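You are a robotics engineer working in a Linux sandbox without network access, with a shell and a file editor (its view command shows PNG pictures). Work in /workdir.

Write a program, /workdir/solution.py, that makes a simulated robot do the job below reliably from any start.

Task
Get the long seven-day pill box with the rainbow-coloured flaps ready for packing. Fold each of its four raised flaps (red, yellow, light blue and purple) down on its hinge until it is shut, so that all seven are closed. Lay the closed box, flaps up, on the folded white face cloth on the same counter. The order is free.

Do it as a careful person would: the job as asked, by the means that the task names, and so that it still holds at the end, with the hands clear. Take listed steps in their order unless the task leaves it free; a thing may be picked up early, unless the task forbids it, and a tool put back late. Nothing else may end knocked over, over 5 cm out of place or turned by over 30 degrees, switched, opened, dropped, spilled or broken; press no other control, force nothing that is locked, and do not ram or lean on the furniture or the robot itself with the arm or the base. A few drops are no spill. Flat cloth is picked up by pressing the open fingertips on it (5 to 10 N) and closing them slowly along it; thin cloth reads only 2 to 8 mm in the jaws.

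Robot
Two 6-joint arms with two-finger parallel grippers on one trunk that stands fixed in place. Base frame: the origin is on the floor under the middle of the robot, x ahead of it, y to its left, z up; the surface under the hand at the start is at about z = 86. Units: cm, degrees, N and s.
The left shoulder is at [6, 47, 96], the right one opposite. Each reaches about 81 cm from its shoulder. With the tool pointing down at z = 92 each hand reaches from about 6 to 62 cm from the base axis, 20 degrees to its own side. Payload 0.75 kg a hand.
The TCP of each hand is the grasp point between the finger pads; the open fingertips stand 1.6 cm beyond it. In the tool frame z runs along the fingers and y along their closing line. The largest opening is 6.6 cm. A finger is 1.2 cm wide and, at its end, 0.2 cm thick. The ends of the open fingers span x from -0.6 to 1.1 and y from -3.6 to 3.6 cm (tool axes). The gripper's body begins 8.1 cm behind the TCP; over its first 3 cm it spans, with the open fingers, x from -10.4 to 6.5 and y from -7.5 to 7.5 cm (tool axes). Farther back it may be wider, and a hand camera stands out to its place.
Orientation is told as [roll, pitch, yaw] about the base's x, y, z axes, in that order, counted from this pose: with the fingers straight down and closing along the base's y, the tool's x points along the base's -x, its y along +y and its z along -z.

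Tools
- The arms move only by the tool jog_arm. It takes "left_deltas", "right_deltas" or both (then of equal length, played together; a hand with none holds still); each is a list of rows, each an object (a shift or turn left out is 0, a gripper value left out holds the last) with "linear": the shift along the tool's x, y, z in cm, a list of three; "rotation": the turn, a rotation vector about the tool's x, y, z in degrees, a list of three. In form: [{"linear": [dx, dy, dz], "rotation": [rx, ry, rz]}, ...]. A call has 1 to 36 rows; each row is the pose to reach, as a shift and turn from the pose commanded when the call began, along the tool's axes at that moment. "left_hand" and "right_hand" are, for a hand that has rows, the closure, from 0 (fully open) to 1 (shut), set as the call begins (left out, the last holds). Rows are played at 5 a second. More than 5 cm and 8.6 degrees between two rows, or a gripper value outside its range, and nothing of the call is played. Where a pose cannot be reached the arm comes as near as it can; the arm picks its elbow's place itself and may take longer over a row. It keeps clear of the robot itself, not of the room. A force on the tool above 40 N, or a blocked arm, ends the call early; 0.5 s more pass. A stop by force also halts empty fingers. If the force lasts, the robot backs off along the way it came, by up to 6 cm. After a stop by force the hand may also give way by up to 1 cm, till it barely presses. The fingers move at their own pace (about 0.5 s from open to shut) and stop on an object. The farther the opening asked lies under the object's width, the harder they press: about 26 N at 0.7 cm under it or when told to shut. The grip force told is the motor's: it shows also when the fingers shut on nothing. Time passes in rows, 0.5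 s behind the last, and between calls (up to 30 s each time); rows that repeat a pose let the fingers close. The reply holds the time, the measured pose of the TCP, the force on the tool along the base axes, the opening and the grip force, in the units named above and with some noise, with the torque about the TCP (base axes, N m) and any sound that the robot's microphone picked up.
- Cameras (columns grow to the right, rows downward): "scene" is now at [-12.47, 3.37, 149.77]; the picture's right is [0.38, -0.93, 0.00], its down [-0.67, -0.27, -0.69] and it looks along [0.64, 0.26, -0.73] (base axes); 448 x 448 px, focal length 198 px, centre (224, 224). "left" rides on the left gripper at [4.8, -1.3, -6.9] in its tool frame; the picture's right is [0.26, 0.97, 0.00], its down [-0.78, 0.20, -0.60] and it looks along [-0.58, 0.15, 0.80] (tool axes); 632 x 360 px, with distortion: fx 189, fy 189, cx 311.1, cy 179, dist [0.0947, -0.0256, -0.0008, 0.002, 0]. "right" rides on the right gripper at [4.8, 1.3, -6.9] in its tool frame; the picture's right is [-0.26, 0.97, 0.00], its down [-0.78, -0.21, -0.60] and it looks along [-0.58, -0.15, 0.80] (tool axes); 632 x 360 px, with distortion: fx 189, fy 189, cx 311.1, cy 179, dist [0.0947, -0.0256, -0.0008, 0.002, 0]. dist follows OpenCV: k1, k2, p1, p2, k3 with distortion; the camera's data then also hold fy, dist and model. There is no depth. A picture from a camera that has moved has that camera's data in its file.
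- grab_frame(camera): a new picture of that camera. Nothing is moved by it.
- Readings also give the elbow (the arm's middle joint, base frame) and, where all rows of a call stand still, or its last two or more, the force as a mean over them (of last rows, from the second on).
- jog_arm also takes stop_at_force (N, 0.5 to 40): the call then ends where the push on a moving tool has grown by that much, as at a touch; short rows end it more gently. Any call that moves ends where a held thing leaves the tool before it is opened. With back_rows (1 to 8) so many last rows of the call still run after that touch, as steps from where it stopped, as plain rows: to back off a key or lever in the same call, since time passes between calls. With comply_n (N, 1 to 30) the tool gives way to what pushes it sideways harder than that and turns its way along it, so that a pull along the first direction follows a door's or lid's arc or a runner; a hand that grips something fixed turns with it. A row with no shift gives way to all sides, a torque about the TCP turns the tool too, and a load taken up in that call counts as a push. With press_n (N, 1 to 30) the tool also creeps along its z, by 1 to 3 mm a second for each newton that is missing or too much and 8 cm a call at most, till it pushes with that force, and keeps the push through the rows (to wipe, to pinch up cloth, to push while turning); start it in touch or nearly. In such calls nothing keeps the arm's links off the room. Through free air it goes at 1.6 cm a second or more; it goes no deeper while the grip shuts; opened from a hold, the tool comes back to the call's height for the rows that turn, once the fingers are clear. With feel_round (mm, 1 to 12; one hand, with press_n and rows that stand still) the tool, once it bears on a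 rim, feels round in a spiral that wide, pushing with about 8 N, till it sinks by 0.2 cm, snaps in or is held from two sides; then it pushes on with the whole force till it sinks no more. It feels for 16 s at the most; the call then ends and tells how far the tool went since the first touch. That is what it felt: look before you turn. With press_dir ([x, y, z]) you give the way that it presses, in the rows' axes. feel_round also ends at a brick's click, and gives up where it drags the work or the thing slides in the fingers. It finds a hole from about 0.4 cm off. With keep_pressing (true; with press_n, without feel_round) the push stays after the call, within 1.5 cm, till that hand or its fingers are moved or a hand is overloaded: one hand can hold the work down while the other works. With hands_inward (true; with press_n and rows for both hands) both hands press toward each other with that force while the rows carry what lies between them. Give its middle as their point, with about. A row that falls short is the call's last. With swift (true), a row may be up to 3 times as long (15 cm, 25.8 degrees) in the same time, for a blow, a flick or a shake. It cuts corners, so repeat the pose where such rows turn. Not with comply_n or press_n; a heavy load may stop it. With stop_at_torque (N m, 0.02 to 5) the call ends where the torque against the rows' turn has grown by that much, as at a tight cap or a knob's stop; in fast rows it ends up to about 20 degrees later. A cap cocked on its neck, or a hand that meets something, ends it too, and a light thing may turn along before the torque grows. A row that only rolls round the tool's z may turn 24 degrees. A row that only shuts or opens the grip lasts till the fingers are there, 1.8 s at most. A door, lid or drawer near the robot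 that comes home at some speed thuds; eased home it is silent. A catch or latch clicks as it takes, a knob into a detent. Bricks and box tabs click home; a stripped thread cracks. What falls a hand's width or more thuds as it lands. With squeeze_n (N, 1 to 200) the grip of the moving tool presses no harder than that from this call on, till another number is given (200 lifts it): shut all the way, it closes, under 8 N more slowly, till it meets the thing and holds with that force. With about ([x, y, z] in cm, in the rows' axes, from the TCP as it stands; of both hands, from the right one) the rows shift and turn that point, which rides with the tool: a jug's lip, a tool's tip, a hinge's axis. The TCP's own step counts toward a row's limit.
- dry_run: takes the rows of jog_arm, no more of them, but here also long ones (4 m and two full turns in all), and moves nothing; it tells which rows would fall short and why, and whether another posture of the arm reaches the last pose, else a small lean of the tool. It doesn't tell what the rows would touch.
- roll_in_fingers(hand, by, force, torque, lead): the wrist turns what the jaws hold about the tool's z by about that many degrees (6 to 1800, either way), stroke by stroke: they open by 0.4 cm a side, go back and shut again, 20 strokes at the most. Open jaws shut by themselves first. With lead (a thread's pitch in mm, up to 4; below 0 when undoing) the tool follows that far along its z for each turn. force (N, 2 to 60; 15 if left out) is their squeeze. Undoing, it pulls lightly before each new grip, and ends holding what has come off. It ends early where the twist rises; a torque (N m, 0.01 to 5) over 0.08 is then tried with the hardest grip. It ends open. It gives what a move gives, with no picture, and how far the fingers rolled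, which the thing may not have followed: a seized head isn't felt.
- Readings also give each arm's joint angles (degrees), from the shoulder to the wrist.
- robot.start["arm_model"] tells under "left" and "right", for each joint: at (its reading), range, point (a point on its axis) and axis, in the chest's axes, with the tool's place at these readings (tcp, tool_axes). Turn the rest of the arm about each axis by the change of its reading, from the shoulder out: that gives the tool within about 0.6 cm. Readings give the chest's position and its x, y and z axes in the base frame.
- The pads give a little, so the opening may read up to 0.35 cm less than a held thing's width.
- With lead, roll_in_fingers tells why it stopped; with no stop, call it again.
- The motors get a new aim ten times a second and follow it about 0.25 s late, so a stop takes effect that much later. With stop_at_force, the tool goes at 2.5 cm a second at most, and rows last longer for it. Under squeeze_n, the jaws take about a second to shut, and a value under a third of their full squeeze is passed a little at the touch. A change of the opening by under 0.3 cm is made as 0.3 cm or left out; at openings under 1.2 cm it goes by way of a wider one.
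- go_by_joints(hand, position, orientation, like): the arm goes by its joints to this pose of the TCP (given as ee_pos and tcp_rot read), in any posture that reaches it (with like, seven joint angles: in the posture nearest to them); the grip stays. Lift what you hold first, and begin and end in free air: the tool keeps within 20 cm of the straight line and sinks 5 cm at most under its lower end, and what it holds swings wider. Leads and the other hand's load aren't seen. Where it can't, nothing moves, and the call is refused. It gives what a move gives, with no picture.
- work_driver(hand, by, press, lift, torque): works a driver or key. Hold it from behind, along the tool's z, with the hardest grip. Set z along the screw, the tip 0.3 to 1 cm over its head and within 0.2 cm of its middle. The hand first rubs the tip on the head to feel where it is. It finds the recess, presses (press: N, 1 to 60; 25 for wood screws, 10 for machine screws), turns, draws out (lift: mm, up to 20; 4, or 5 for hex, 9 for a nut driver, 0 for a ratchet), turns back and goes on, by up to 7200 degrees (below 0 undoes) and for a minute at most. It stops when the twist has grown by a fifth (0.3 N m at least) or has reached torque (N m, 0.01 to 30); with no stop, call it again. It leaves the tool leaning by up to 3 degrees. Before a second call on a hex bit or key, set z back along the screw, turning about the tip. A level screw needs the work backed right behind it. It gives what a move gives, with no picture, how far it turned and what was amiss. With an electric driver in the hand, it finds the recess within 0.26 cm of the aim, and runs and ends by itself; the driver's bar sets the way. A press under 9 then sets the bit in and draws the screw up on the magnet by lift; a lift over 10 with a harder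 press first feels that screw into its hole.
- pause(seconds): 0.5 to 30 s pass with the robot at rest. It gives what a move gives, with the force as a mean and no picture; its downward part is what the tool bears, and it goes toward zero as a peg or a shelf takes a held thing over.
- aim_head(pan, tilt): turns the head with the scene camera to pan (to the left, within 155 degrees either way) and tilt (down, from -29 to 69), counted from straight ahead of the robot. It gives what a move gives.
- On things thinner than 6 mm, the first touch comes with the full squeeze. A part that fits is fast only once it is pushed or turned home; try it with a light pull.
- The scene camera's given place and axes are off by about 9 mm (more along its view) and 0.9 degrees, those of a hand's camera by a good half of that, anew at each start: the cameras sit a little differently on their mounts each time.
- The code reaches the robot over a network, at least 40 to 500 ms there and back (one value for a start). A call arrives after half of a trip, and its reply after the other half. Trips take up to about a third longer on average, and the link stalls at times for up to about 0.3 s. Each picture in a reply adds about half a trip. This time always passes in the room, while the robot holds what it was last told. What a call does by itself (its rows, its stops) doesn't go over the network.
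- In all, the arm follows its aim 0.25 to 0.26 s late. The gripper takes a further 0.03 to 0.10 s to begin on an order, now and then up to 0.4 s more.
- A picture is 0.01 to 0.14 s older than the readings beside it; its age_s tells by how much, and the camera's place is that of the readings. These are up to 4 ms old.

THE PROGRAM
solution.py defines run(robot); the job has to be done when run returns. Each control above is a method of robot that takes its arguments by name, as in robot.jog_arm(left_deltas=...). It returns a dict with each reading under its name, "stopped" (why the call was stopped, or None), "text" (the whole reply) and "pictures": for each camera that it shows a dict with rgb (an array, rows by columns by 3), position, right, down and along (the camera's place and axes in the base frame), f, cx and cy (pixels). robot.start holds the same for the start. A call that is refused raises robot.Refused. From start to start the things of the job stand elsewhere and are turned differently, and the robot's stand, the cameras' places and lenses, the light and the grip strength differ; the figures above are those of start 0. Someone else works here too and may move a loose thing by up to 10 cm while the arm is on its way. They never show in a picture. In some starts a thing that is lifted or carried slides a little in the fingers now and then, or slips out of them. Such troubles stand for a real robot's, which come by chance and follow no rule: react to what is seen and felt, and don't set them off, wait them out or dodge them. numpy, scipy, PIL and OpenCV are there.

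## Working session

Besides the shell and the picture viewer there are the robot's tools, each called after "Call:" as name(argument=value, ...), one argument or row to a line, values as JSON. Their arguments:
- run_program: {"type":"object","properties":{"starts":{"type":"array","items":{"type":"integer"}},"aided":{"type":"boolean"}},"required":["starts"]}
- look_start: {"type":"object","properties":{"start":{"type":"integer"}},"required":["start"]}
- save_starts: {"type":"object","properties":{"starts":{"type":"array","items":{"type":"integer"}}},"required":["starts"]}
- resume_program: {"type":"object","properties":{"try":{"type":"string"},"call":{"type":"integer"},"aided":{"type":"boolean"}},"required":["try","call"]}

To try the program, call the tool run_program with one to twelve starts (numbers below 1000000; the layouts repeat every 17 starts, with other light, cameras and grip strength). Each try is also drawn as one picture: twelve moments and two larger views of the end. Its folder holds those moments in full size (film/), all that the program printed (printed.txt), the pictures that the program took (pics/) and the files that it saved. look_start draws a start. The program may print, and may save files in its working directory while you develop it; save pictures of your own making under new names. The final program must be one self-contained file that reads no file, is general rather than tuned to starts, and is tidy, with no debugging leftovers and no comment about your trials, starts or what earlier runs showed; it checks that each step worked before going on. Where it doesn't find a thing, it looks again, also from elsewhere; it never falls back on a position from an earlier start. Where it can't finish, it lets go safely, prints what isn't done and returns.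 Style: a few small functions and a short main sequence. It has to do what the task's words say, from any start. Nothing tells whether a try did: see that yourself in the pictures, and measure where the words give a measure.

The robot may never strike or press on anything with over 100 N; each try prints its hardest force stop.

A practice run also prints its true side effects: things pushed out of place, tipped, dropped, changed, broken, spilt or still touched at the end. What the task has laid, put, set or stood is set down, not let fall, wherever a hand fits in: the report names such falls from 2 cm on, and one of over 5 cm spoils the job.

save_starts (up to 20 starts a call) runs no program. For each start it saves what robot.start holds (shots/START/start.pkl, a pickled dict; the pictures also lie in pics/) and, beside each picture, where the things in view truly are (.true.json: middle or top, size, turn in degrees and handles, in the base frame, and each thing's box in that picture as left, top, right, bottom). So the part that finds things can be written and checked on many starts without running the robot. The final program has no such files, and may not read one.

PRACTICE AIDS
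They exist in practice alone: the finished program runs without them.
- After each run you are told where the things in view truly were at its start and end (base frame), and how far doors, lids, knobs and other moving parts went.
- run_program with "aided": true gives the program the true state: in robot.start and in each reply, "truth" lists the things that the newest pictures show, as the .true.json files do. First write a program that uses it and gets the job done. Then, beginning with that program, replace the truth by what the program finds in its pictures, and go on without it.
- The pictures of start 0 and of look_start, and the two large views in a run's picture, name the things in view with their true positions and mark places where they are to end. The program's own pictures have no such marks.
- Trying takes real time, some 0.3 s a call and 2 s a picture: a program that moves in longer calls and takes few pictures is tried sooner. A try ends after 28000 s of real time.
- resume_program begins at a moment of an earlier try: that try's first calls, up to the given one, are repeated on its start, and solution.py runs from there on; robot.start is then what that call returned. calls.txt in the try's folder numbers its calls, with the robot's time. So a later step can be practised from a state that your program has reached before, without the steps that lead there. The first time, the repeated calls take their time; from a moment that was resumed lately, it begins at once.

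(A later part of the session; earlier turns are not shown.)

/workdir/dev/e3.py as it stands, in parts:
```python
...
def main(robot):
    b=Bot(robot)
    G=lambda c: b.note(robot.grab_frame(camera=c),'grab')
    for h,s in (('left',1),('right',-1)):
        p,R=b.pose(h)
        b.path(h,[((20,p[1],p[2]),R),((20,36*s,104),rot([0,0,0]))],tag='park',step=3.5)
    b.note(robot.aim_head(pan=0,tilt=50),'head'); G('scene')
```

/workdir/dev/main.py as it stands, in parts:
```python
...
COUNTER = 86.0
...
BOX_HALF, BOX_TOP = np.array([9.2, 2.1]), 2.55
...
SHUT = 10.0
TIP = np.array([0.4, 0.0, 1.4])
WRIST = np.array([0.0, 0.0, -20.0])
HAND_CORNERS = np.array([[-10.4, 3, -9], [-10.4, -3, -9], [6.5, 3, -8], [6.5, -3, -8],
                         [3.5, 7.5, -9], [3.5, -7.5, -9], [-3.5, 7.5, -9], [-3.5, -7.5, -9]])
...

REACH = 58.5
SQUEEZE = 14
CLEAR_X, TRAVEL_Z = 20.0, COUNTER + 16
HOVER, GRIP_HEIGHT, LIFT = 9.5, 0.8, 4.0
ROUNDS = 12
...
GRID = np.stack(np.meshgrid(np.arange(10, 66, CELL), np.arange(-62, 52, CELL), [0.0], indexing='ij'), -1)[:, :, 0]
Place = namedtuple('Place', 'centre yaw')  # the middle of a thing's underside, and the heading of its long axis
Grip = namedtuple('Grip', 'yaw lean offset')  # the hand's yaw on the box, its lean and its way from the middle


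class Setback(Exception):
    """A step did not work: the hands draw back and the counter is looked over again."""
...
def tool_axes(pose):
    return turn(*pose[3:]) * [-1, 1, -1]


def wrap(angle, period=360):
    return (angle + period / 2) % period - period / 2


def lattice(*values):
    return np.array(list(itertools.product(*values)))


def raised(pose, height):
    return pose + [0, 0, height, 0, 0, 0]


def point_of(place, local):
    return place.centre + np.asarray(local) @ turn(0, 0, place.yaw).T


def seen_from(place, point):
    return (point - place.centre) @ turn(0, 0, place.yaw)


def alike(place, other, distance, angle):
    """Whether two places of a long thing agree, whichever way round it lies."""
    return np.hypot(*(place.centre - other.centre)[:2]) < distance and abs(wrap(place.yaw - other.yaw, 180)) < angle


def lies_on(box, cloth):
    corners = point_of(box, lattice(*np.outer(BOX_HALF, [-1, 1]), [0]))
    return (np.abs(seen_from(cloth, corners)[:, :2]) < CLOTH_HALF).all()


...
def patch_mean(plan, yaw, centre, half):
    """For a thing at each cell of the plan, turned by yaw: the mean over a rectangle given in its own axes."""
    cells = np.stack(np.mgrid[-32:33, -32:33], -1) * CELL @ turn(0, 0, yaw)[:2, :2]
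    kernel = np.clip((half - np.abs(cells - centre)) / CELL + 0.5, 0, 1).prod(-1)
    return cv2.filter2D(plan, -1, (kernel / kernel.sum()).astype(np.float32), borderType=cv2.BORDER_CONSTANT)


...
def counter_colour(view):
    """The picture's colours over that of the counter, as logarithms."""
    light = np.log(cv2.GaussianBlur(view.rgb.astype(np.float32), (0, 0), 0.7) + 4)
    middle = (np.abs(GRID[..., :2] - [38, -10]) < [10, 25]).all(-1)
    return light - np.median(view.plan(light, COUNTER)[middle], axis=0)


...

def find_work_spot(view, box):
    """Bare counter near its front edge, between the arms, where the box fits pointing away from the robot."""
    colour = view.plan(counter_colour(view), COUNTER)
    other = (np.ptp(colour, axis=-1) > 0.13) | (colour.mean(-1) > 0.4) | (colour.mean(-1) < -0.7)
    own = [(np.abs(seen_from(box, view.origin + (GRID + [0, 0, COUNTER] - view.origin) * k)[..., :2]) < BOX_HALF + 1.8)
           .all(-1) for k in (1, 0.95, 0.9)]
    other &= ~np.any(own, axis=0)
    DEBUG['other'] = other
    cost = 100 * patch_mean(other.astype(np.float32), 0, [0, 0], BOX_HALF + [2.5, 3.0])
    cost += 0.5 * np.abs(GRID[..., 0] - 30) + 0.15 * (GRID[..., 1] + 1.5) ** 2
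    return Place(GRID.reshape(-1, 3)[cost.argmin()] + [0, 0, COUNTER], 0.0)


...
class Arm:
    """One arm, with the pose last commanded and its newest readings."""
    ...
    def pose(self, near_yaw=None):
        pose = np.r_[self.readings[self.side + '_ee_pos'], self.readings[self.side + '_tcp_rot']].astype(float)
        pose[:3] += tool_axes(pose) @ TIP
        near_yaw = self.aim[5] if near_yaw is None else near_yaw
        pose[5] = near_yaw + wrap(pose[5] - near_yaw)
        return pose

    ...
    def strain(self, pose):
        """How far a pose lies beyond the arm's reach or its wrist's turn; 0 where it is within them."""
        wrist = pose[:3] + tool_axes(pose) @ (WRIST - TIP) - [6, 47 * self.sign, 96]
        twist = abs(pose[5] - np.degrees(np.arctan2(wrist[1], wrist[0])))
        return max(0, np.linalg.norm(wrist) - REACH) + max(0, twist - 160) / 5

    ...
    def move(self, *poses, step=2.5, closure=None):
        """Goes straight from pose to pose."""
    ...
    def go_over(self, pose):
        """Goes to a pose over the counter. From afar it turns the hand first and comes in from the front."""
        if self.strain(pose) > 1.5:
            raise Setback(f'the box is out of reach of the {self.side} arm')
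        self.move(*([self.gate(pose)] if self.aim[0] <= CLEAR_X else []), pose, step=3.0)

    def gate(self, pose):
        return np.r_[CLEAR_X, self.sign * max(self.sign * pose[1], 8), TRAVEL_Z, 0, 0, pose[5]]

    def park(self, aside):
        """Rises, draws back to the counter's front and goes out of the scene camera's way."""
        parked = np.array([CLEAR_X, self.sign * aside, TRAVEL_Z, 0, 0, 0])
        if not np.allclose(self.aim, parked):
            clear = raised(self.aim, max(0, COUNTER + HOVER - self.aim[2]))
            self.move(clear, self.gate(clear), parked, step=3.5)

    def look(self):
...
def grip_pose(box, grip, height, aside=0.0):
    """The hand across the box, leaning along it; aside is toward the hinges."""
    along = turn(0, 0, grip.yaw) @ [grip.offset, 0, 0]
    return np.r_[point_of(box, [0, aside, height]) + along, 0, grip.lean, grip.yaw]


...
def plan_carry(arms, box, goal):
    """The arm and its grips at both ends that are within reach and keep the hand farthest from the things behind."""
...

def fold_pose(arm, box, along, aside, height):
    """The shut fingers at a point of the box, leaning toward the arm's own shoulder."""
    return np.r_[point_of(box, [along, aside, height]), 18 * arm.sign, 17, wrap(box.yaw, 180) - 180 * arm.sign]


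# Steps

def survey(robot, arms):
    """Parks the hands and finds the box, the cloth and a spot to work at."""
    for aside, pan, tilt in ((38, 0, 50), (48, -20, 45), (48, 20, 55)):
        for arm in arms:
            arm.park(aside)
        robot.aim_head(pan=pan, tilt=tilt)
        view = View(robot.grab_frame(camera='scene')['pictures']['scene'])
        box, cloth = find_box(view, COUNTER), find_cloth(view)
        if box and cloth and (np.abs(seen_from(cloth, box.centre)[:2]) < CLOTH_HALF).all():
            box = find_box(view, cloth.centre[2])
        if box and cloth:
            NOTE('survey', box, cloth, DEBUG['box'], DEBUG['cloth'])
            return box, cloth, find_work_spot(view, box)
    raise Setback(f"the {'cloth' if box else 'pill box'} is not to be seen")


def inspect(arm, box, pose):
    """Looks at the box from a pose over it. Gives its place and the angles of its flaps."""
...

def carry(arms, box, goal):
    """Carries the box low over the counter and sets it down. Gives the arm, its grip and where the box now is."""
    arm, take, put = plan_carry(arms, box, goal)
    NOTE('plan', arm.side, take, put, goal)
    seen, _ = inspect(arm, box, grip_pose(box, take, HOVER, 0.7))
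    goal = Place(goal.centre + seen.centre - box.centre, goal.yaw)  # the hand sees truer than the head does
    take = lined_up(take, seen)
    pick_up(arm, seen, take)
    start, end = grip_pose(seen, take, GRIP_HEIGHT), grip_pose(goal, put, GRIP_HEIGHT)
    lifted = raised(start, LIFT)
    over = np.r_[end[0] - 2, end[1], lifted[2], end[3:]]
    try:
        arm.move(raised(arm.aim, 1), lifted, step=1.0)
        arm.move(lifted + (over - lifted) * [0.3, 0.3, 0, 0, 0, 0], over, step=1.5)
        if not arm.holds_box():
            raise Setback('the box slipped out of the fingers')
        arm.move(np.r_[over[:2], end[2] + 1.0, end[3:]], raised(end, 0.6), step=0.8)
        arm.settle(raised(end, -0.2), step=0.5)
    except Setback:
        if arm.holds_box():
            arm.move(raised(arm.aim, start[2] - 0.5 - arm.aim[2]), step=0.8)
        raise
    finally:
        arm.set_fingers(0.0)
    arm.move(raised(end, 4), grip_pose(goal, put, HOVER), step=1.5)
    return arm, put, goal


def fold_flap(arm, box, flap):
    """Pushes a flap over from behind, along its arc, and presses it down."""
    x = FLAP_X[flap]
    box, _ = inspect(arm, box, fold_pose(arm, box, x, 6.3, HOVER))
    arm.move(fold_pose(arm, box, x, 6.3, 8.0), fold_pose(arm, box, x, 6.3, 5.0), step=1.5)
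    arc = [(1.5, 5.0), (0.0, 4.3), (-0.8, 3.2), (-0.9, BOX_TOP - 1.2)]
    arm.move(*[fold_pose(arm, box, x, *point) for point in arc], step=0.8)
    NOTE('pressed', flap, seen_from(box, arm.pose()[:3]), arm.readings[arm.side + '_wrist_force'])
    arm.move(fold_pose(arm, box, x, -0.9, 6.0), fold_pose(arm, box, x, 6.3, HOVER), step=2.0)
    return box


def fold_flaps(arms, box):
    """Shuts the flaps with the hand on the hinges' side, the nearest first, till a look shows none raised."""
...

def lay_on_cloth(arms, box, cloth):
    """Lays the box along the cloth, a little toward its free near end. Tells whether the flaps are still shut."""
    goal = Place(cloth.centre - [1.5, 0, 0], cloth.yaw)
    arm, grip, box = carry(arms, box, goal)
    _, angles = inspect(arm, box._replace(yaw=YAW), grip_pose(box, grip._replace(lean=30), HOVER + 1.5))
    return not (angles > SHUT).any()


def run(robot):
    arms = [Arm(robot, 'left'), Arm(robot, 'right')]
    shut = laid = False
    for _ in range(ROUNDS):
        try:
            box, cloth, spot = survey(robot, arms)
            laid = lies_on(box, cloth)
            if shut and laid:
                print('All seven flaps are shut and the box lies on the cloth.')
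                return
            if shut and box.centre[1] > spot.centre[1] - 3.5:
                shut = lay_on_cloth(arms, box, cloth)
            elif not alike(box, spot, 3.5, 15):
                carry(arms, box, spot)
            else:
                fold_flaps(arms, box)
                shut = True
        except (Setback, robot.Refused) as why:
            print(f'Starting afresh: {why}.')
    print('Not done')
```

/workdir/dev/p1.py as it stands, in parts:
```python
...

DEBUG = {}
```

```bash
cd /workdir && python3 - <<'EOF'
s=open('dev/main.py').read()
s=s.replace("""            clear = raised(self.aim, max(0, COUNTER + HOVER - self.aim[2]))
            self.move(clear, self.gate(clear), parked, step=3.5)
""","""            if self.aim[2] < COUNTER + HOVER - 1:
                self.move(raised(self.aim, COUNTER + HOVER - self.aim[2]), step=1.5)
            self.move(self.gate(self.aim), parked, step=3.5, closure=0.0)
""")
s=s.replace("    return arm, put, goal\n","    return arm, put, Place(goal.centre, seen.yaw + put.yaw - take.yaw)\n")
s=s.replace("box._replace(yaw=YAW)","box")
s+="""

DEBUG = {}
np.set_printoptions(precision=1, suppress=True, linewidth=200)
def NOTE(*a):
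    def f(v):
        if isinstance(v, Place): return f'({v.centre[0]:.1f},{v.centre[1]:.1f},{v.centre[2]:.1f}|{v.yaw:.0f})'
        if isinstance(v, Grip): return f'G({v.yaw:.0f},{v.lean},{v.offset})'
        if isinstance(v, (float, np.floating)): return f'{v:.1f}'
        if isinstance(v, list): return str(np.array(v))
        return str(v)
    print(*map(f, a))
"""
open('dev/main.py','w').write(s)
EOF
cat > dev/t9.py <<'EOF'
import sys,pickle,time,json; sys.path.insert(0,'/workdir/dev')
from main import *
class R: pass
def boxdist(p,lo,hi): return np.linalg.norm(np.maximum(np.maximum(np.array(lo)-p,p-np.array(hi)),0),axis=-1)
def cyl(p,x,y,r,top): return np.hypot(np.maximum(np.hypot(p[:,0]-x,p[:,1]-y)-r,0),np.maximum(p[:,2]-top,0))
def clear(p,off):
    p=p-np.r_[off,0]
    return dict(cab=boxdist(p,[43.3,17,86],[80,60,120]),handle=boxdist(p,[38.3,19.5,98],[44,21.5,114]),kettle=cyl(p,62,5.2,8,110),ksw=boxdist(p,[51.5,1.5,88],[55,4,91]),diff=cyl(p,62,-12.5,5.5,101),tooth=cyl(p,47,-35.5,1.6,107.5))
def block(x,y,z): return lattice(np.linspace(*x,5),np.linspace(*y,5),np.linspace(*z,3))
a=np.linspace(0,2*np.pi,12)
HAND=np.vstack([block((-3.5,3.5),(-7.5,7.5),(-12,-8.1)),block((-10.4,0),(-3,3),(-14,-8.1)),block((3,6.5),(-3,3),(-11,-5.5)),block((-1,1.5),(-5,5),(-8,0))]+[np.c_[4.5*np.cos(a),4.5*np.sin(a),0*a+z] for z in (-13,-17,-21,-24)])
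def body(arm,pose):
    pts=pose[:3]+(HAND-TIP)@tool_axes(pose).T
    w=pose[:3]+tool_axes(pose)@(WRIST-TIP); s=np.array([6,47*arm.sign,96]); d=w-s; L=np.linalg.norm(d); u=d/L; n=np.array([0,0,1])-u*u[2]; n/=np.linalg.norm(n)
    e=s+d/2+n*np.sqrt(max(30.3**2-L*L/4,0)); side=np.cross(u,n)
    return np.vstack([pts]+[w+(e-w)*t+4*k for t in np.linspace(0,1,10) for k in (side,-side,n,-n)])
def worst(arm,poses,off):
    out=(99,'')
    for p,q in zip(poses,poses[1:]):
        for r in np.linspace(p,q,8):
            for k,v in clear(body(arm,r),off).items(): out=min(out,(round(float(v.min()),1),k))
    return out
rng=np.random.default_rng(0)
bad=0;n=0
for s in range(17):
    d=pickle.load(open(f'shots/{s}/start.pkl','rb')); r=R(); r.start=d
    T={t['name']:t for t in json.load(open(f'shots/{s}/pics/000_scene.true.json'))['things']}
    arms=[Arm(r,'left'),Arm(r,'right')]
    c=np.array(T['face cloth']['centre']); off=c[:2]-[35,18.6]
    b=Place(np.r_[T['pill box']['centre'][:2],86],T['pill box']['yaw']); spot=Place(np.array([c[0]-1,-1.5,86]),0)
    def ev(b,goal):
        arm,take,put=plan_carry(arms,b,goal)
        P=[grip_pose(b,take,HOVER),grip_pose(b,take,0.8),grip_pose(b,take,4.8)]; E=[grip_pose(goal,put,4.8),grip_pose(goal,put,.8),grip_pose(goal,put,HOVER)]
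        path=[np.array([20,38*arm.sign,102,0,0,0]),arm.gate(P[0])]+P+[P[2]+(E[0]-P[2])*[.3,.3,0,0,0,0]]+E+[arm.gate(E[2])]
        return arm.side,take,put,round(max(arm.strain(p) for p in path),1),worst(arm,path,off)
    NOTE(s,off,b,'dish',T['tablet dish']['centre'][:2] if 'tablet dish' in T else '',*ev(b,spot),'| start',[worst(a,[a.aim,a.gate(a.aim)],off) for a in arms],arms[0].aim[:3],arms[1].aim[:3])
    if s in (0,1,6,9):
        NOTE('    lay',*ev(spot,Place(np.r_[c[:2]-[1.5,0],87],0)))
        for arm,y in zip(arms,(0,180)):
            bb=Place(spot.centre+[2,2*arm.sign,0],y); P=[fold_pose(arm,bb,7.8*arm.sign,*q) for q in ((6.3,9.5),(6.3,5),(-.9,1.4))]
            NOTE('    fold',arm.side,max(arm.strain(p) for p in P),worst(arm,[arm.gate(P[0])]+P,off))
    if len(sys.argv)>1:
        for k in range(12):
            t=rng.uniform(0,7); bb=Place(b.centre+rng.uniform(4,10)*np.array([np.cos(t),np.sin(t),0]),b.yaw+rng.uniform(-20,20))
            pts=point_of(bb,block((-9,9),(-2,3),(0,5)))
            if bb.centre[0]<c[0]-6 or min(v.min() for v in clear(pts,off).values())<2 or pts[:,1].max()>c[1]-6: continue
            e=ev(bb,spot); n+=1
            if e[3]>1.0 or e[4][0]<1.5: bad+=1; NOTE('      !!',bb,*e)
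print(bad,n)
EOF
python3 dev/t9.py 1
```

```text
0 [5. 5.] (42.7,4.5,86.0|-69) dish [ 48.2 -20.5] left G(-69,0,-2.6) G(0,0,-2.6) 2.6 (8.3, 'ksw') | start [['6.4' 'handle']
 ['23.4' 'kettle']] [ 29.2  19.5 109.7] [ 28.1  -5.5 106. ]
    lay left G(-180,20,2.6) G(-180,20,2.6) 0.0 (4.0, 'handle')
    fold left 0.0 (3.9, 'cab')
    fold right 0.0 (8.4, 'tooth')
      !! (41.3,-0.9,86.0|-87) right G(-87,0,2.6) G(180,0,2.6) 1.1 (11.5, 'ksw')
      !! (51.5,5.5,86.0|-52) left G(-232,20,0) G(-180,20,0) 6.3 (0.7, 'ksw')
      !! (51.3,6.8,86.0|-89) left G(-89,0,-2.6) G(0,0,-2.6) 4.2 (0.2, 'ksw')
      !! (46.7,3.3,86.0|-60) left G(-60,0,-2.6) G(0,0,-2.6) 2.8 (5.8, 'kettle')
      !! (40.2,-1.3,86.0|-49) right G(-49,0,2.6) G(180,0,2.6) 1.8 (10.4, 'diff')
      !! (43.4,-1.8,86.0|-84) right G(-84,0,2.6) G(180,0,2.6) 1.8 (9.9, 'diff')
      !! (45.1,-2.2,86.0|-77) right G(-77,0,2.6) G(180,0,2.6) 2.9 (7.6, 'diff')
1 [0. 0.] (42.3,6.3,86.0|-166) dish [ 34.  -17.8] left G(-166,20,2.6) G(-180,20,2.6) 0.0 (6.7, 'handle') | start [['0.0' 'handle']
 ['10.0' 'kettle']] [ 30.7  16.3 102.1] [ 34.6  -4.9 101.6]
    lay left G(-180,20,2.6) G(-180,20,2.6) 0.0 (4.0, 'handle')
    fold left 0.0 (0.0, 'cab')
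    fold right 0.0 (7.5, 'ksw')
2 [0. 5.] (33.5,5.1,86.0|43) dish [ 38.1 -20.5] left G(-137,20,2.6) G(-180,20,2.6) 0.0 (8.0, 'handle') | start [['2.9' 'cab']
 ['21.3' 'kettle']] [ 29.6  19.  110.4] [ 27.4  -8.3 107.2]
      !! (43.1,2.8,86.0|61) left G(61,0,2.6) G(-180,0,2.6) 1.9 (2.2, 'kettle')
3 [5. 5.] (40.5,-13.5,86.0|170) dish [ 39.  -34.7] right G(170,20,2.6) G(180,20,2.6) 0.0 (16.3, 'tooth') | start [['10.3' 'handle']
 ['12.2' 'tooth']] [ 34.1   8.2 101.8] [ 32.7 -25.6 108. ]
4 [0. 0.] (38.2,-7.1,86.0|-111) dish  right G(69,0,0) G(180,0,0) 0.0 (8.5, 'ksw') | start [['3.5' 'handle']
 ['18.9' 'tooth']] [ 33.9   8.7 101.8] [ 30.8 -16.8 109.8]
5 [0. 0.] (33.7,-6.1,86.0|-36) dish [ 34. -37.] left G(-216,20,2.6) G(-180,20,2.6) 0.0 (10.3, 'handle') | start [['1.5' 'handle']
 ['15.8' 'tooth']] [ 33.   11.6 101.7] [ 31.1 -16.2 101.8]
      !! (40.1,-2.1,86.0|-43) left G(-223,20,2.6) G(-180,20,2.6) 1.1 (8.5, 'handle')
6 [5. 5.] (41.3,5.0,86.0|90) dish [ 43.4 -20.5] left G(-90,0,-2.6) G(0,0,-2.6) 2.6 (9.1, 'handle') | start [['0.3' 'handle']
 ['17.0' 'kettle']] [ 35.6  21.3 101.8] [ 34.6  -5.5 101.8]
    lay left G(-180,20,2.6) G(-180,20,2.6) 0.0 (4.0, 'handle')
    fold left 0.0 (3.9, 'cab')
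    fold right 0.0 (8.4, 'tooth')
      !! (48.0,3.9,86.0|107) left G(-73,0,-2.6) G(0,0,-2.6) 3.4 (4.0, 'ksw')
      !! (47.0,-2.6,86.0|75) right G(75,0,-2.6) G(0,0,-2.6) 3.7 (7.2, 'ksw')
      !! (45.1,7.2,86.0|105) left G(-75,0,-2.6) G(0,0,-2.6) 2.6 (6.1, 'handle')
      !! (41.3,-0.9,86.0|98) right G(-82,0,2.6) G(180,0,2.6) 1.3 (11.1, 'ksw')
      !! (34.3,4.4,86.0|102) left G(-78,20,-2.6) G(-180,20,-2.6) 2.6 (12.3, 'handle')
      !! (46.9,0.9,86.0|110) right G(-70,0,2.6) G(180,0,2.6) 6.5 (6.4, 'diff')
      !! (47.0,2.3,86.0|83) left G(83,10,2.6) G(-180,10,2.6) 1.6 (3.5, 'kettle')
7 [0. 0.] (31.1,-31.7,86.0|7) dish [ 34.  -44.1] right G(187,20,2.6) G(180,20,2.6) 0.0 (13.2, 'tooth') | start [['11.3' 'handle']
 ['9.3' 'tooth']] [ 28.6  -0.6 101.7] [ 35.9 -40.2 110.8]
      !! (37.2,-34.1,86.0|26) right G(26,0,-2.6) G(0,0,-2.6) 0.0 (1.0, 'tooth')
8 [0. 5.] (42.3,4.8,86.0|-158) dish [ 40.7 -20.5] left G(-158,20,2.6) G(-180,20,2.6) 0.0 (8.6, 'handle') | start [['3.3' 'handle']
 ['21.9' 'tooth']] [ 31.2  15.8 101.9] [ 27.2  -8.7 108.4]
9 [5. 0.] (41.6,-19.3,86.0|25) dish [ 39.  -43.3] right G(205,20,2.6) G(180,20,2.6) 0.7 (11.2, 'tooth') | start [['9.6' 'handle']
 ['9.3' 'tooth']] [ 34.9   3.6 101.7] [ 36.8 -42.8 106.2]
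    lay left G(-180,20,2.6) G(-180,20,2.6) 0.0 (4.0, 'handle')
    fold left 0.0 (0.0, 'cab')
    fold right 0.0 (7.5, 'ksw')
10 [0. 0.] (41.3,-8.2,86.0|71) dish [ 34. -40.] right G(71,0,0) G(180,0,0) 0.0 (6.6, 'ksw') | start [['6.8' 'handle']
 ['18.5' 'tooth']] [ 26.9   9.9 104.6] [ 30.1 -18.1 110.9]
      !! (47.8,-12.0,86.0|70) right G(70,0,-2.6) G(0,0,-2.6) 0.0 (1.3, 'diff')
      !! (40.8,0.3,86.0|77) right G(-103,10,0) G(0,10,0) 2.7 (5.8, 'ksw')
      !! (43.3,1.3,86.0|58) left G(58,0,2.6) G(-180,0,2.6) 3.3 (1.2, 'kettle')
      !! (49.8,-11.0,86.0|67) right G(67,0,-2.6) G(0,0,-2.6) 0.1 (0.0, 'diff')
      !! (49.1,-11.7,86.0|79) right G(79,0,-2.6) G(0,0,-2.6) 0.0 (0.0, 'diff')
11 [5. 5.] (43.7,6.7,86.0|-178) dish [ 39.  -12.2] left G(-178,20,2.6) G(-180,20,2.6) 0.0 (10.8, 'handle') | start [['0.0' 'handle']
 ['23.0' 'kettle']] [ 34.6  22.9 104.2] [ 28.2  -4.8 106.3]
12 [5. 0.] (44.5,-21.9,86.0|129) dish [ 39.  -37.3] right G(129,20,2.6) G(180,20,2.6) 0.0 (12.9, 'tooth') | start [['14.9' 'handle']
 ['12.3' 'tooth']] [ 28.6  -0.8 101.7] [ 37.3 -35.4 110.7]
13 [5. 5.] (35.1,-6.6,86.0|-130) dish [ 39.  -33.9] right G(50,10,0) G(180,10,0) 0.0 (13.0, 'ksw') | start [['10.1' 'handle']
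 ['11.1' 'tooth']] [ 33.9   8.6 101.7] [ 33.6 -24.4 107. ]
14 [0. 0.] (38.1,-9.8,86.0|105) dish [ 30.8 -25.5] right G(105,20,0) G(180,20,0) 0.0 (9.0, 'ksw') | start [['6.0' 'cab']
 ['15.8' 'tooth']] [ 34.6   6.  101.7] [ 30.4 -17.4 104. ]
      !! (46.3,-5.2,86.0|123) right G(-57,0,2.6) G(180,0,2.6) 2.7 (0.8, 'diff')
15 [0. 0.] (38.0,-11.4,86.0|11) dish [ 34.  -35.8] right G(191,20,2.6) G(180,20,2.6) 0.0 (15.1, 'tooth') | start [['3.6' 'handle']
 ['4.7' 'tooth']] [ 33.8   8.6 101.8] [ 39.5 -34.6 107.2]
16 [0. 0.] (37.4,-10.8,86.0|166) dish [ 38.  -25.5] right G(166,20,2.6) G(180,20,2.6) 0.0 (15.1, 'tooth') | start [['8.2' 'cab']
 ['14.2' 'tooth']] [ 27.6   7.4 107.6] [ 30.9 -27.8 114. ]
23 141
```

```bash
cd /workdir && python3 - <<'EOF'
import re
s=open('dev/main.py').read()
def sub(name,new):
    global s
    m=re.search(r'^def '+name+r'\(.*?(?=^\n\n(?:def |class |# |DEBUG))',s,re.S|re.M)
    s=s[:m.start()]+new.strip('\n')+'\n'+s[m.end():]
sub('find_work_spot','''
def find_clutter(view, box):
    """A plan that is 1 wherever there is something other than bare counter or the box."""
    colour = view.plan(counter_colour(view), COUNTER)
    clutter = (np.ptp(colour, axis=-1) > 0.13) | (colour.mean(-1) > 0.4) | (colour.mean(-1) < -0.7)
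    for part in (1.0, 0.95, 0.9):
        on_the_way = view.origin + part * (GRID + [0, 0, COUNTER] - view.origin)
        clutter &= (np.abs(seen_from(box, on_the_way)[..., :2]) > BOX_HALF + 1.8).any(-1)
    return np.float32(clutter)
''')
sub('plan_carry','''
def free_spots(clutter, yaw):
    """The places between the arms and near the counter's front where the box, at that heading, has the most room."""
    cost = 100 * patch_mean(clutter, yaw, [0, 0], BOX_HALF + [2.5, 3]) + 15 * patch_mean(clutter, yaw, [0, 0], [9, 14])
    cost = (cost + 0.5 * np.abs(GRID[..., 0] - 30) + 100 * (np.abs(GRID[..., 1]) > 3))[::2, ::2]
    return [Place(cell + [0, 0, COUNTER], yaw) for cell in GRID[::2, ::2][cost < cost.min() + 1]]


def grips(arm, place, lean, offset):
    """The grips at a place that the arm can reach, each with a cost that grows as the hand nears the things behind."""
    for half_turns in range(-2, 3):
        grip = Grip(wrap(place.yaw, 180) + 180 * half_turns, lean, offset)
        pose = grip_pose(place, grip, HOVER)
        if arm.strain(pose) < MOST_STRAIN:
            depth = (pose[:3] + (HAND_CORNERS - TIP) @ tool_axes(pose).T)[:, 0].max()
            yield grip, depth + 3 * arm.strain(pose) ** 2 + 0.4 * abs(offset) + 0.025 * lean


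def plan_carry(arms, box, goals):
    """The best way for one hand to bring the box to one of the goals, or None."""
    plans = [(take_cost + put_cost + 0.03 * abs(take.yaw - put.yaw) + 0.3 * abs(goal.centre[1]), Plan(arm, take, put, goal))
             for arm, lean, offset in itertools.product(arms, (0, 10, 20), (-2.6, 0, 2.6))
             for take, take_cost in grips(arm, box, lean, offset)
             for goal in goals for put, put_cost in grips(arm, goal, lean, offset) if abs(take.yaw - put.yaw) < 150]
    return min(plans, key=lambda plan: plan[0])[1] if plans else None
''')
sub('fold_pose','''
def fold_pose(arm, box, along, aside, height):
    """The shut fingers at a point of the box. They lean toward the robot and swing from a wrist behind the hinges."""
    roll = 2.6 * (BEHIND - aside) * arm.sign
    return np.r_[point_of(box, [along, aside, height]), roll, 22, wrap(box.yaw, 180) - 180 * arm.sign]
''')
s=s.replace("6.3, HOVER","BEHIND, HOVER").replace("x, 6.3, ","x, BEHIND, ")
s=s.replace("REACH = 58.5\n","REACH, MOST_STRAIN = 57.5, 2.2\n").replace("HOVER, GRIP_HEIGHT, LIFT = 9.5, 0.8, 4.0","HOVER, GRIP_HEIGHT, LIFT, BEHIND = 9.5, 0.8, 4.0, 6.3")
s=s.replace("self.strain(pose) > 1.5","self.strain(pose) > MOST_STRAIN + 0.6")
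s=s.replace("its way from the middle\n","its way from the middle\nPlan = namedtuple('Plan', 'arm take put goal')\n")
s=s.replace("find_work_spot(view, box)","find_clutter(view, box)").replace("the cloth and a spot to work at","the cloth and what else is on the counter")
s=s.replace('''def carry(arms, box, goal):
    """Carries the box low over the counter and sets it down. Gives the arm, its grip and where the box now is."""
    arm, take, put = plan_carry(arms, box, goal)
''','''def carry(box, arm, take, put, goal):
    """Carries the box low over the counter and sets it down. Gives where it should now be."""
''').replace("return arm, put, Place(goal.centre","return Place(goal.centre")
sub('lay_on_cloth','''
def bring_to_front(arms, box, clutter):
    """Sets the box down between the arms, pointing away from the robot or, failing that, turned as it can be."""
    plan = plan_carry(arms, box, free_spots(clutter, 0)) or plan_carry(arms, box, free_spots(clutter, box.yaw))
    if not plan:
        raise Setback('no hand reaches the box')
    carry(box, *plan)


def lay_on_cloth(box, plan):
    """Carries the box to the cloth and tells whether its flaps are still shut."""
    box = carry(box, *plan)
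    _, angles = inspect(plan.arm, box, grip_pose(box, plan.put._replace(lean=30), HOVER + 1.5))
    return not (angles > SHUT).any()
''')
sub('run','''
def run(robot):
    arms = [Arm(robot, 'left'), Arm(robot, 'right')]
    shut = laid = False
    for _ in range(ROUNDS):
        try:
            box, cloth, clutter = survey(robot, arms)
            laid = lies_on(box, cloth)
            if shut and laid:
                print('All seven flaps are shut and the box lies on the cloth.')
                return
            plan = shut and plan_carry(arms, box, [Place(cloth.centre - [1.5, 0, 0], cloth.yaw)])
            if plan:
                shut = lay_on_cloth(box, plan)
            elif shut or not any(alike(box, spot, 2, 12) for spot in free_spots(clutter, 0)):
                bring_to_front(arms, box, clutter)
            else:
                fold_flaps(arms, box)
                shut = True
        except (Setback, robot.Refused) as why:
            print(f'Starting afresh: {why}.')
    print('Not done')
''')
open('dev/main.py','w').write(s)
t=open('dev/t9.py').read()
t=t.replace("arm,take,put=plan_carry(arms,b,goal)","""gs=[goal] if goal.centre[2]>86 else [Place(goal.centre*[1,0,1]+[0,y,0],0) for y in range(-3,4 if off[1]>2 else 2)]
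        pl=plan_carry(arms,b,gs) or plan_carry(arms,b,[g._replace(yaw=b.yaw) for g in gs])
        if not pl: return '-',0,0,9,(9,'')
        arm,take,put,goal=pl""").replace("return arm.side,take,put,round","return arm.side+'%d'%goal.centre[1],take,put,round").replace("e[3]>1.0","e[3]>2.2").replace(""",'| start',[worst(a,[a.aim,a.gate(a.aim)],off) for a in arms],arms[0].aim[:3],arms[1].aim[:3]""","")
open('dev/t9.py','w').write(t)
EOF
time python3 dev/t9.py 1
```

```text
0 [5. 5.] (42.7,4.5,86.0|-69) dish [ 48.2 -20.5] left3 G(-69,0,-2.6) G(0,0,-2.6) 0.5 (8.3, 'ksw')
    lay left23 G(-180,20,2.6) G(-180,20,2.6) 0.0 (4.0, 'handle')
    fold left 0.0 (5.9, 'ksw')
    fold right 0.0 (9.1, 'diff')
      !! (51.5,5.5,86.0|-52) - 0 0 9 (9, '')
      !! (51.3,6.8,86.0|-89) left0 G(91,20,2.6) G(91,20,2.6) 0.2 (0.0, 'cab')
      !! (46.7,3.3,86.0|-60) - 0 0 9 (9, '')
      !! (45.1,-2.2,86.0|-77) left0 G(103,20,2.6) G(103,20,2.6) 2.7 (7.2, 'ksw')
1 [0. 0.] (42.3,6.3,86.0|-166) dish [ 34.  -17.8] left0 G(-166,20,2.6) G(-180,20,2.6) 0.0 (6.7, 'handle')
    lay left18 G(-180,20,2.6) G(-180,20,2.6) 0.0 (4.0, 'handle')
    fold left 0.0 (2.7, 'cab')
    fold right 0.0 (7.7, 'ksw')
2 [0. 5.] (33.5,5.1,86.0|43) dish [ 38.1 -20.5] left0 G(-137,20,2.6) G(-180,20,2.6) 0.0 (8.0, 'handle')
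3 [5. 5.] (40.5,-13.5,86.0|170) dish [ 39.  -34.7] right0 G(170,20,2.6) G(180,20,2.6) 0.0 (16.3, 'tooth')
4 [0. 0.] (38.2,-7.1,86.0|-111) dish  right-1 G(69,0,0) G(180,0,0) 0.1 (8.5, 'ksw')
5 [0. 0.] (33.7,-6.1,86.0|-36) dish [ 34. -37.] left0 G(-216,20,2.6) G(-180,20,2.6) 0.0 (10.3, 'handle')
6 [5. 5.] (41.3,5.0,86.0|90) dish [ 43.4 -20.5] left3 G(-90,0,-2.6) G(0,0,-2.6) 0.1 (9.1, 'handle')
    lay left23 G(-180,20,2.6) G(-180,20,2.6) 0.0 (4.0, 'handle')
    fold left 0.0 (5.9, 'ksw')
    fold right 0.0 (9.1, 'diff')
      !! (48.0,3.9,86.0|107) left0 G(107,20,0) G(107,20,0) 3.3 (3.1, 'cab')
      !! (47.0,-2.6,86.0|75) right0 G(-105,20,0) G(-105,20,0) 3.0 (7.6, 'diff')
      !! (46.9,0.9,86.0|110) left0 G(110,20,2.6) G(110,20,2.6) 4.0 (5.5, 'cab')
7 [0. 0.] (31.1,-31.7,86.0|7) dish [ 34.  -44.1] right0 G(187,20,2.6) G(180,20,2.6) 0.0 (13.2, 'tooth')
      !! (37.2,-34.1,86.0|26) right0 G(26,0,-2.6) G(0,0,-2.6) 0.0 (1.0, 'tooth')
8 [0. 5.] (42.3,4.8,86.0|-158) dish [ 40.7 -20.5] left0 G(-158,20,2.6) G(-180,20,2.6) 0.0 (8.6, 'handle')
9 [5. 0.] (41.6,-19.3,86.0|25) dish [ 39.  -43.3] right0 G(205,20,2.6) G(180,20,2.6) 0.7 (11.2, 'tooth')
    lay left18 G(-180,20,2.6) G(-180,20,2.6) 0.0 (4.0, 'handle')
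    fold left 0.0 (2.7, 'cab')
    fold right 0.0 (7.7, 'ksw')
10 [0. 0.] (41.3,-8.2,86.0|71) dish [ 34. -40.] right-1 G(71,0,0) G(180,0,0) 0.1 (6.6, 'ksw')
      !! (47.8,-12.0,86.0|70) right0 G(70,0,-2.6) G(0,0,-2.6) 0.0 (1.3, 'diff')
      !! (40.8,0.3,86.0|77) right-3 G(-103,20,-2.6) G(0,20,-2.6) 2.7 (5.1, 'ksw')
      !! (43.3,1.3,86.0|58) - 0 0 9 (9, '')
      !! (49.8,-11.0,86.0|67) right0 G(67,0,-2.6) G(0,0,-2.6) 1.1 (0.0, 'diff')
      !! (49.1,-11.7,86.0|79) right0 G(79,0,-2.6) G(0,0,-2.6) 0.4 (0.0, 'diff')
11 [5. 5.] (43.7,6.7,86.0|-178) dish [ 39.  -12.2] left0 G(-178,20,2.6) G(-180,20,2.6) 0.0 (10.8, 'handle')
12 [5. 0.] (44.5,-21.9,86.0|129) dish [ 39.  -37.3] right0 G(129,20,2.6) G(180,20,2.6) 0.0 (12.9, 'tooth')
13 [5. 5.] (35.1,-6.6,86.0|-130) dish [ 39.  -33.9] right-2 G(50,10,0) G(180,10,0) 0.4 (13.0, 'ksw')
14 [0. 0.] (38.1,-9.8,86.0|105) dish [ 30.8 -25.5] right0 G(105,20,0) G(180,20,0) 0.1 (9.0, 'ksw')
      !! (46.3,-5.2,86.0|123) - 0 0 9 (9, '')
15 [0. 0.] (38.0,-11.4,86.0|11) dish [ 34.  -35.8] right0 G(191,20,2.6) G(180,20,2.6) 0.0 (14.0, 'handle')
16 [0. 0.] (37.4,-10.8,86.0|166) dish [ 38.  -25.5] right0 G(166,20,2.6) G(180,20,2.6) 0.0 (14.0, 'handle')
14 141
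real	0m13.418s
user	0m13.040s
sys	0m0.484s
```

```bash
cd /workdir && python3 - <<'EOF'
s=open('dev/main.py').read()
s=s.replace("0.4 * abs(offset) + 0.025 * lean","0.4 * abs(offset) + max(0.025 * lean, -0.3 * lean)")
s=s.replace("itertools.product(arms, (0, 10, 20), (-2.6, 0, 2.6))","itertools.product(arms, (-15, 0, 10, 20), (-2.6, 0, 2.6))")
open('dev/main.py','w').write(s)
EOF
python3 dev/t9.py 1 | grep -v "fold\|lay" | cut -c1-130 | grep '!!\|-15'
cat > dev/wrap.py <<'EOF'


_run = run
def run(robot):
    import pickle
    log = [('start', {}, robot.start)]
    class Spy:
        start, Refused = robot.start, robot.Refused
        def __getattr__(self, name):
            def call(**kw):
                reply = getattr(robot, name)(**kw)
                log.append((name, kw, reply))
                if reply.get('stopped'): print('   STOP', len(log) - 1, reply['stopped'])
                return reply
            return call
    try: _run(Spy())
    finally: pickle.dump(log, open('log.pkl', 'wb'))
EOF
cat dev/main.py dev/wrap.py > solution.py
```

```text
      !! (51.3,6.8,86.0|-89) left0 G(-89,-15,-2.6) G(0,-15,-2.6) 1.7 (0.2, 'ksw')
      !! (37.2,-34.1,86.0|26) right0 G(26,0,-2.6) G(0,0,-2.6) 0.0 (1.0, 'tooth')
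8 [0. 5.] (42.3,4.8,86.0|-158) dish [ 40.7 -20.5] left0 G(-158,20,2.6) G(-180,20,2.6) 0.0 (8.6, 'handle')
      !! (47.8,-12.0,86.0|70) right0 G(70,0,-2.6) G(0,0,-2.6) 0.0 (1.3, 'diff')
      !! (49.8,-11.0,86.0|67) right0 G(67,0,-2.6) G(0,0,-2.6) 1.1 (0.0, 'diff')
      !! (49.1,-11.7,86.0|79) right0 G(79,0,-2.6) G(0,0,-2.6) 0.4 (0.0, 'diff')
      !! (46.3,-5.2,86.0|123) - 0 0 9 (9, '')
```

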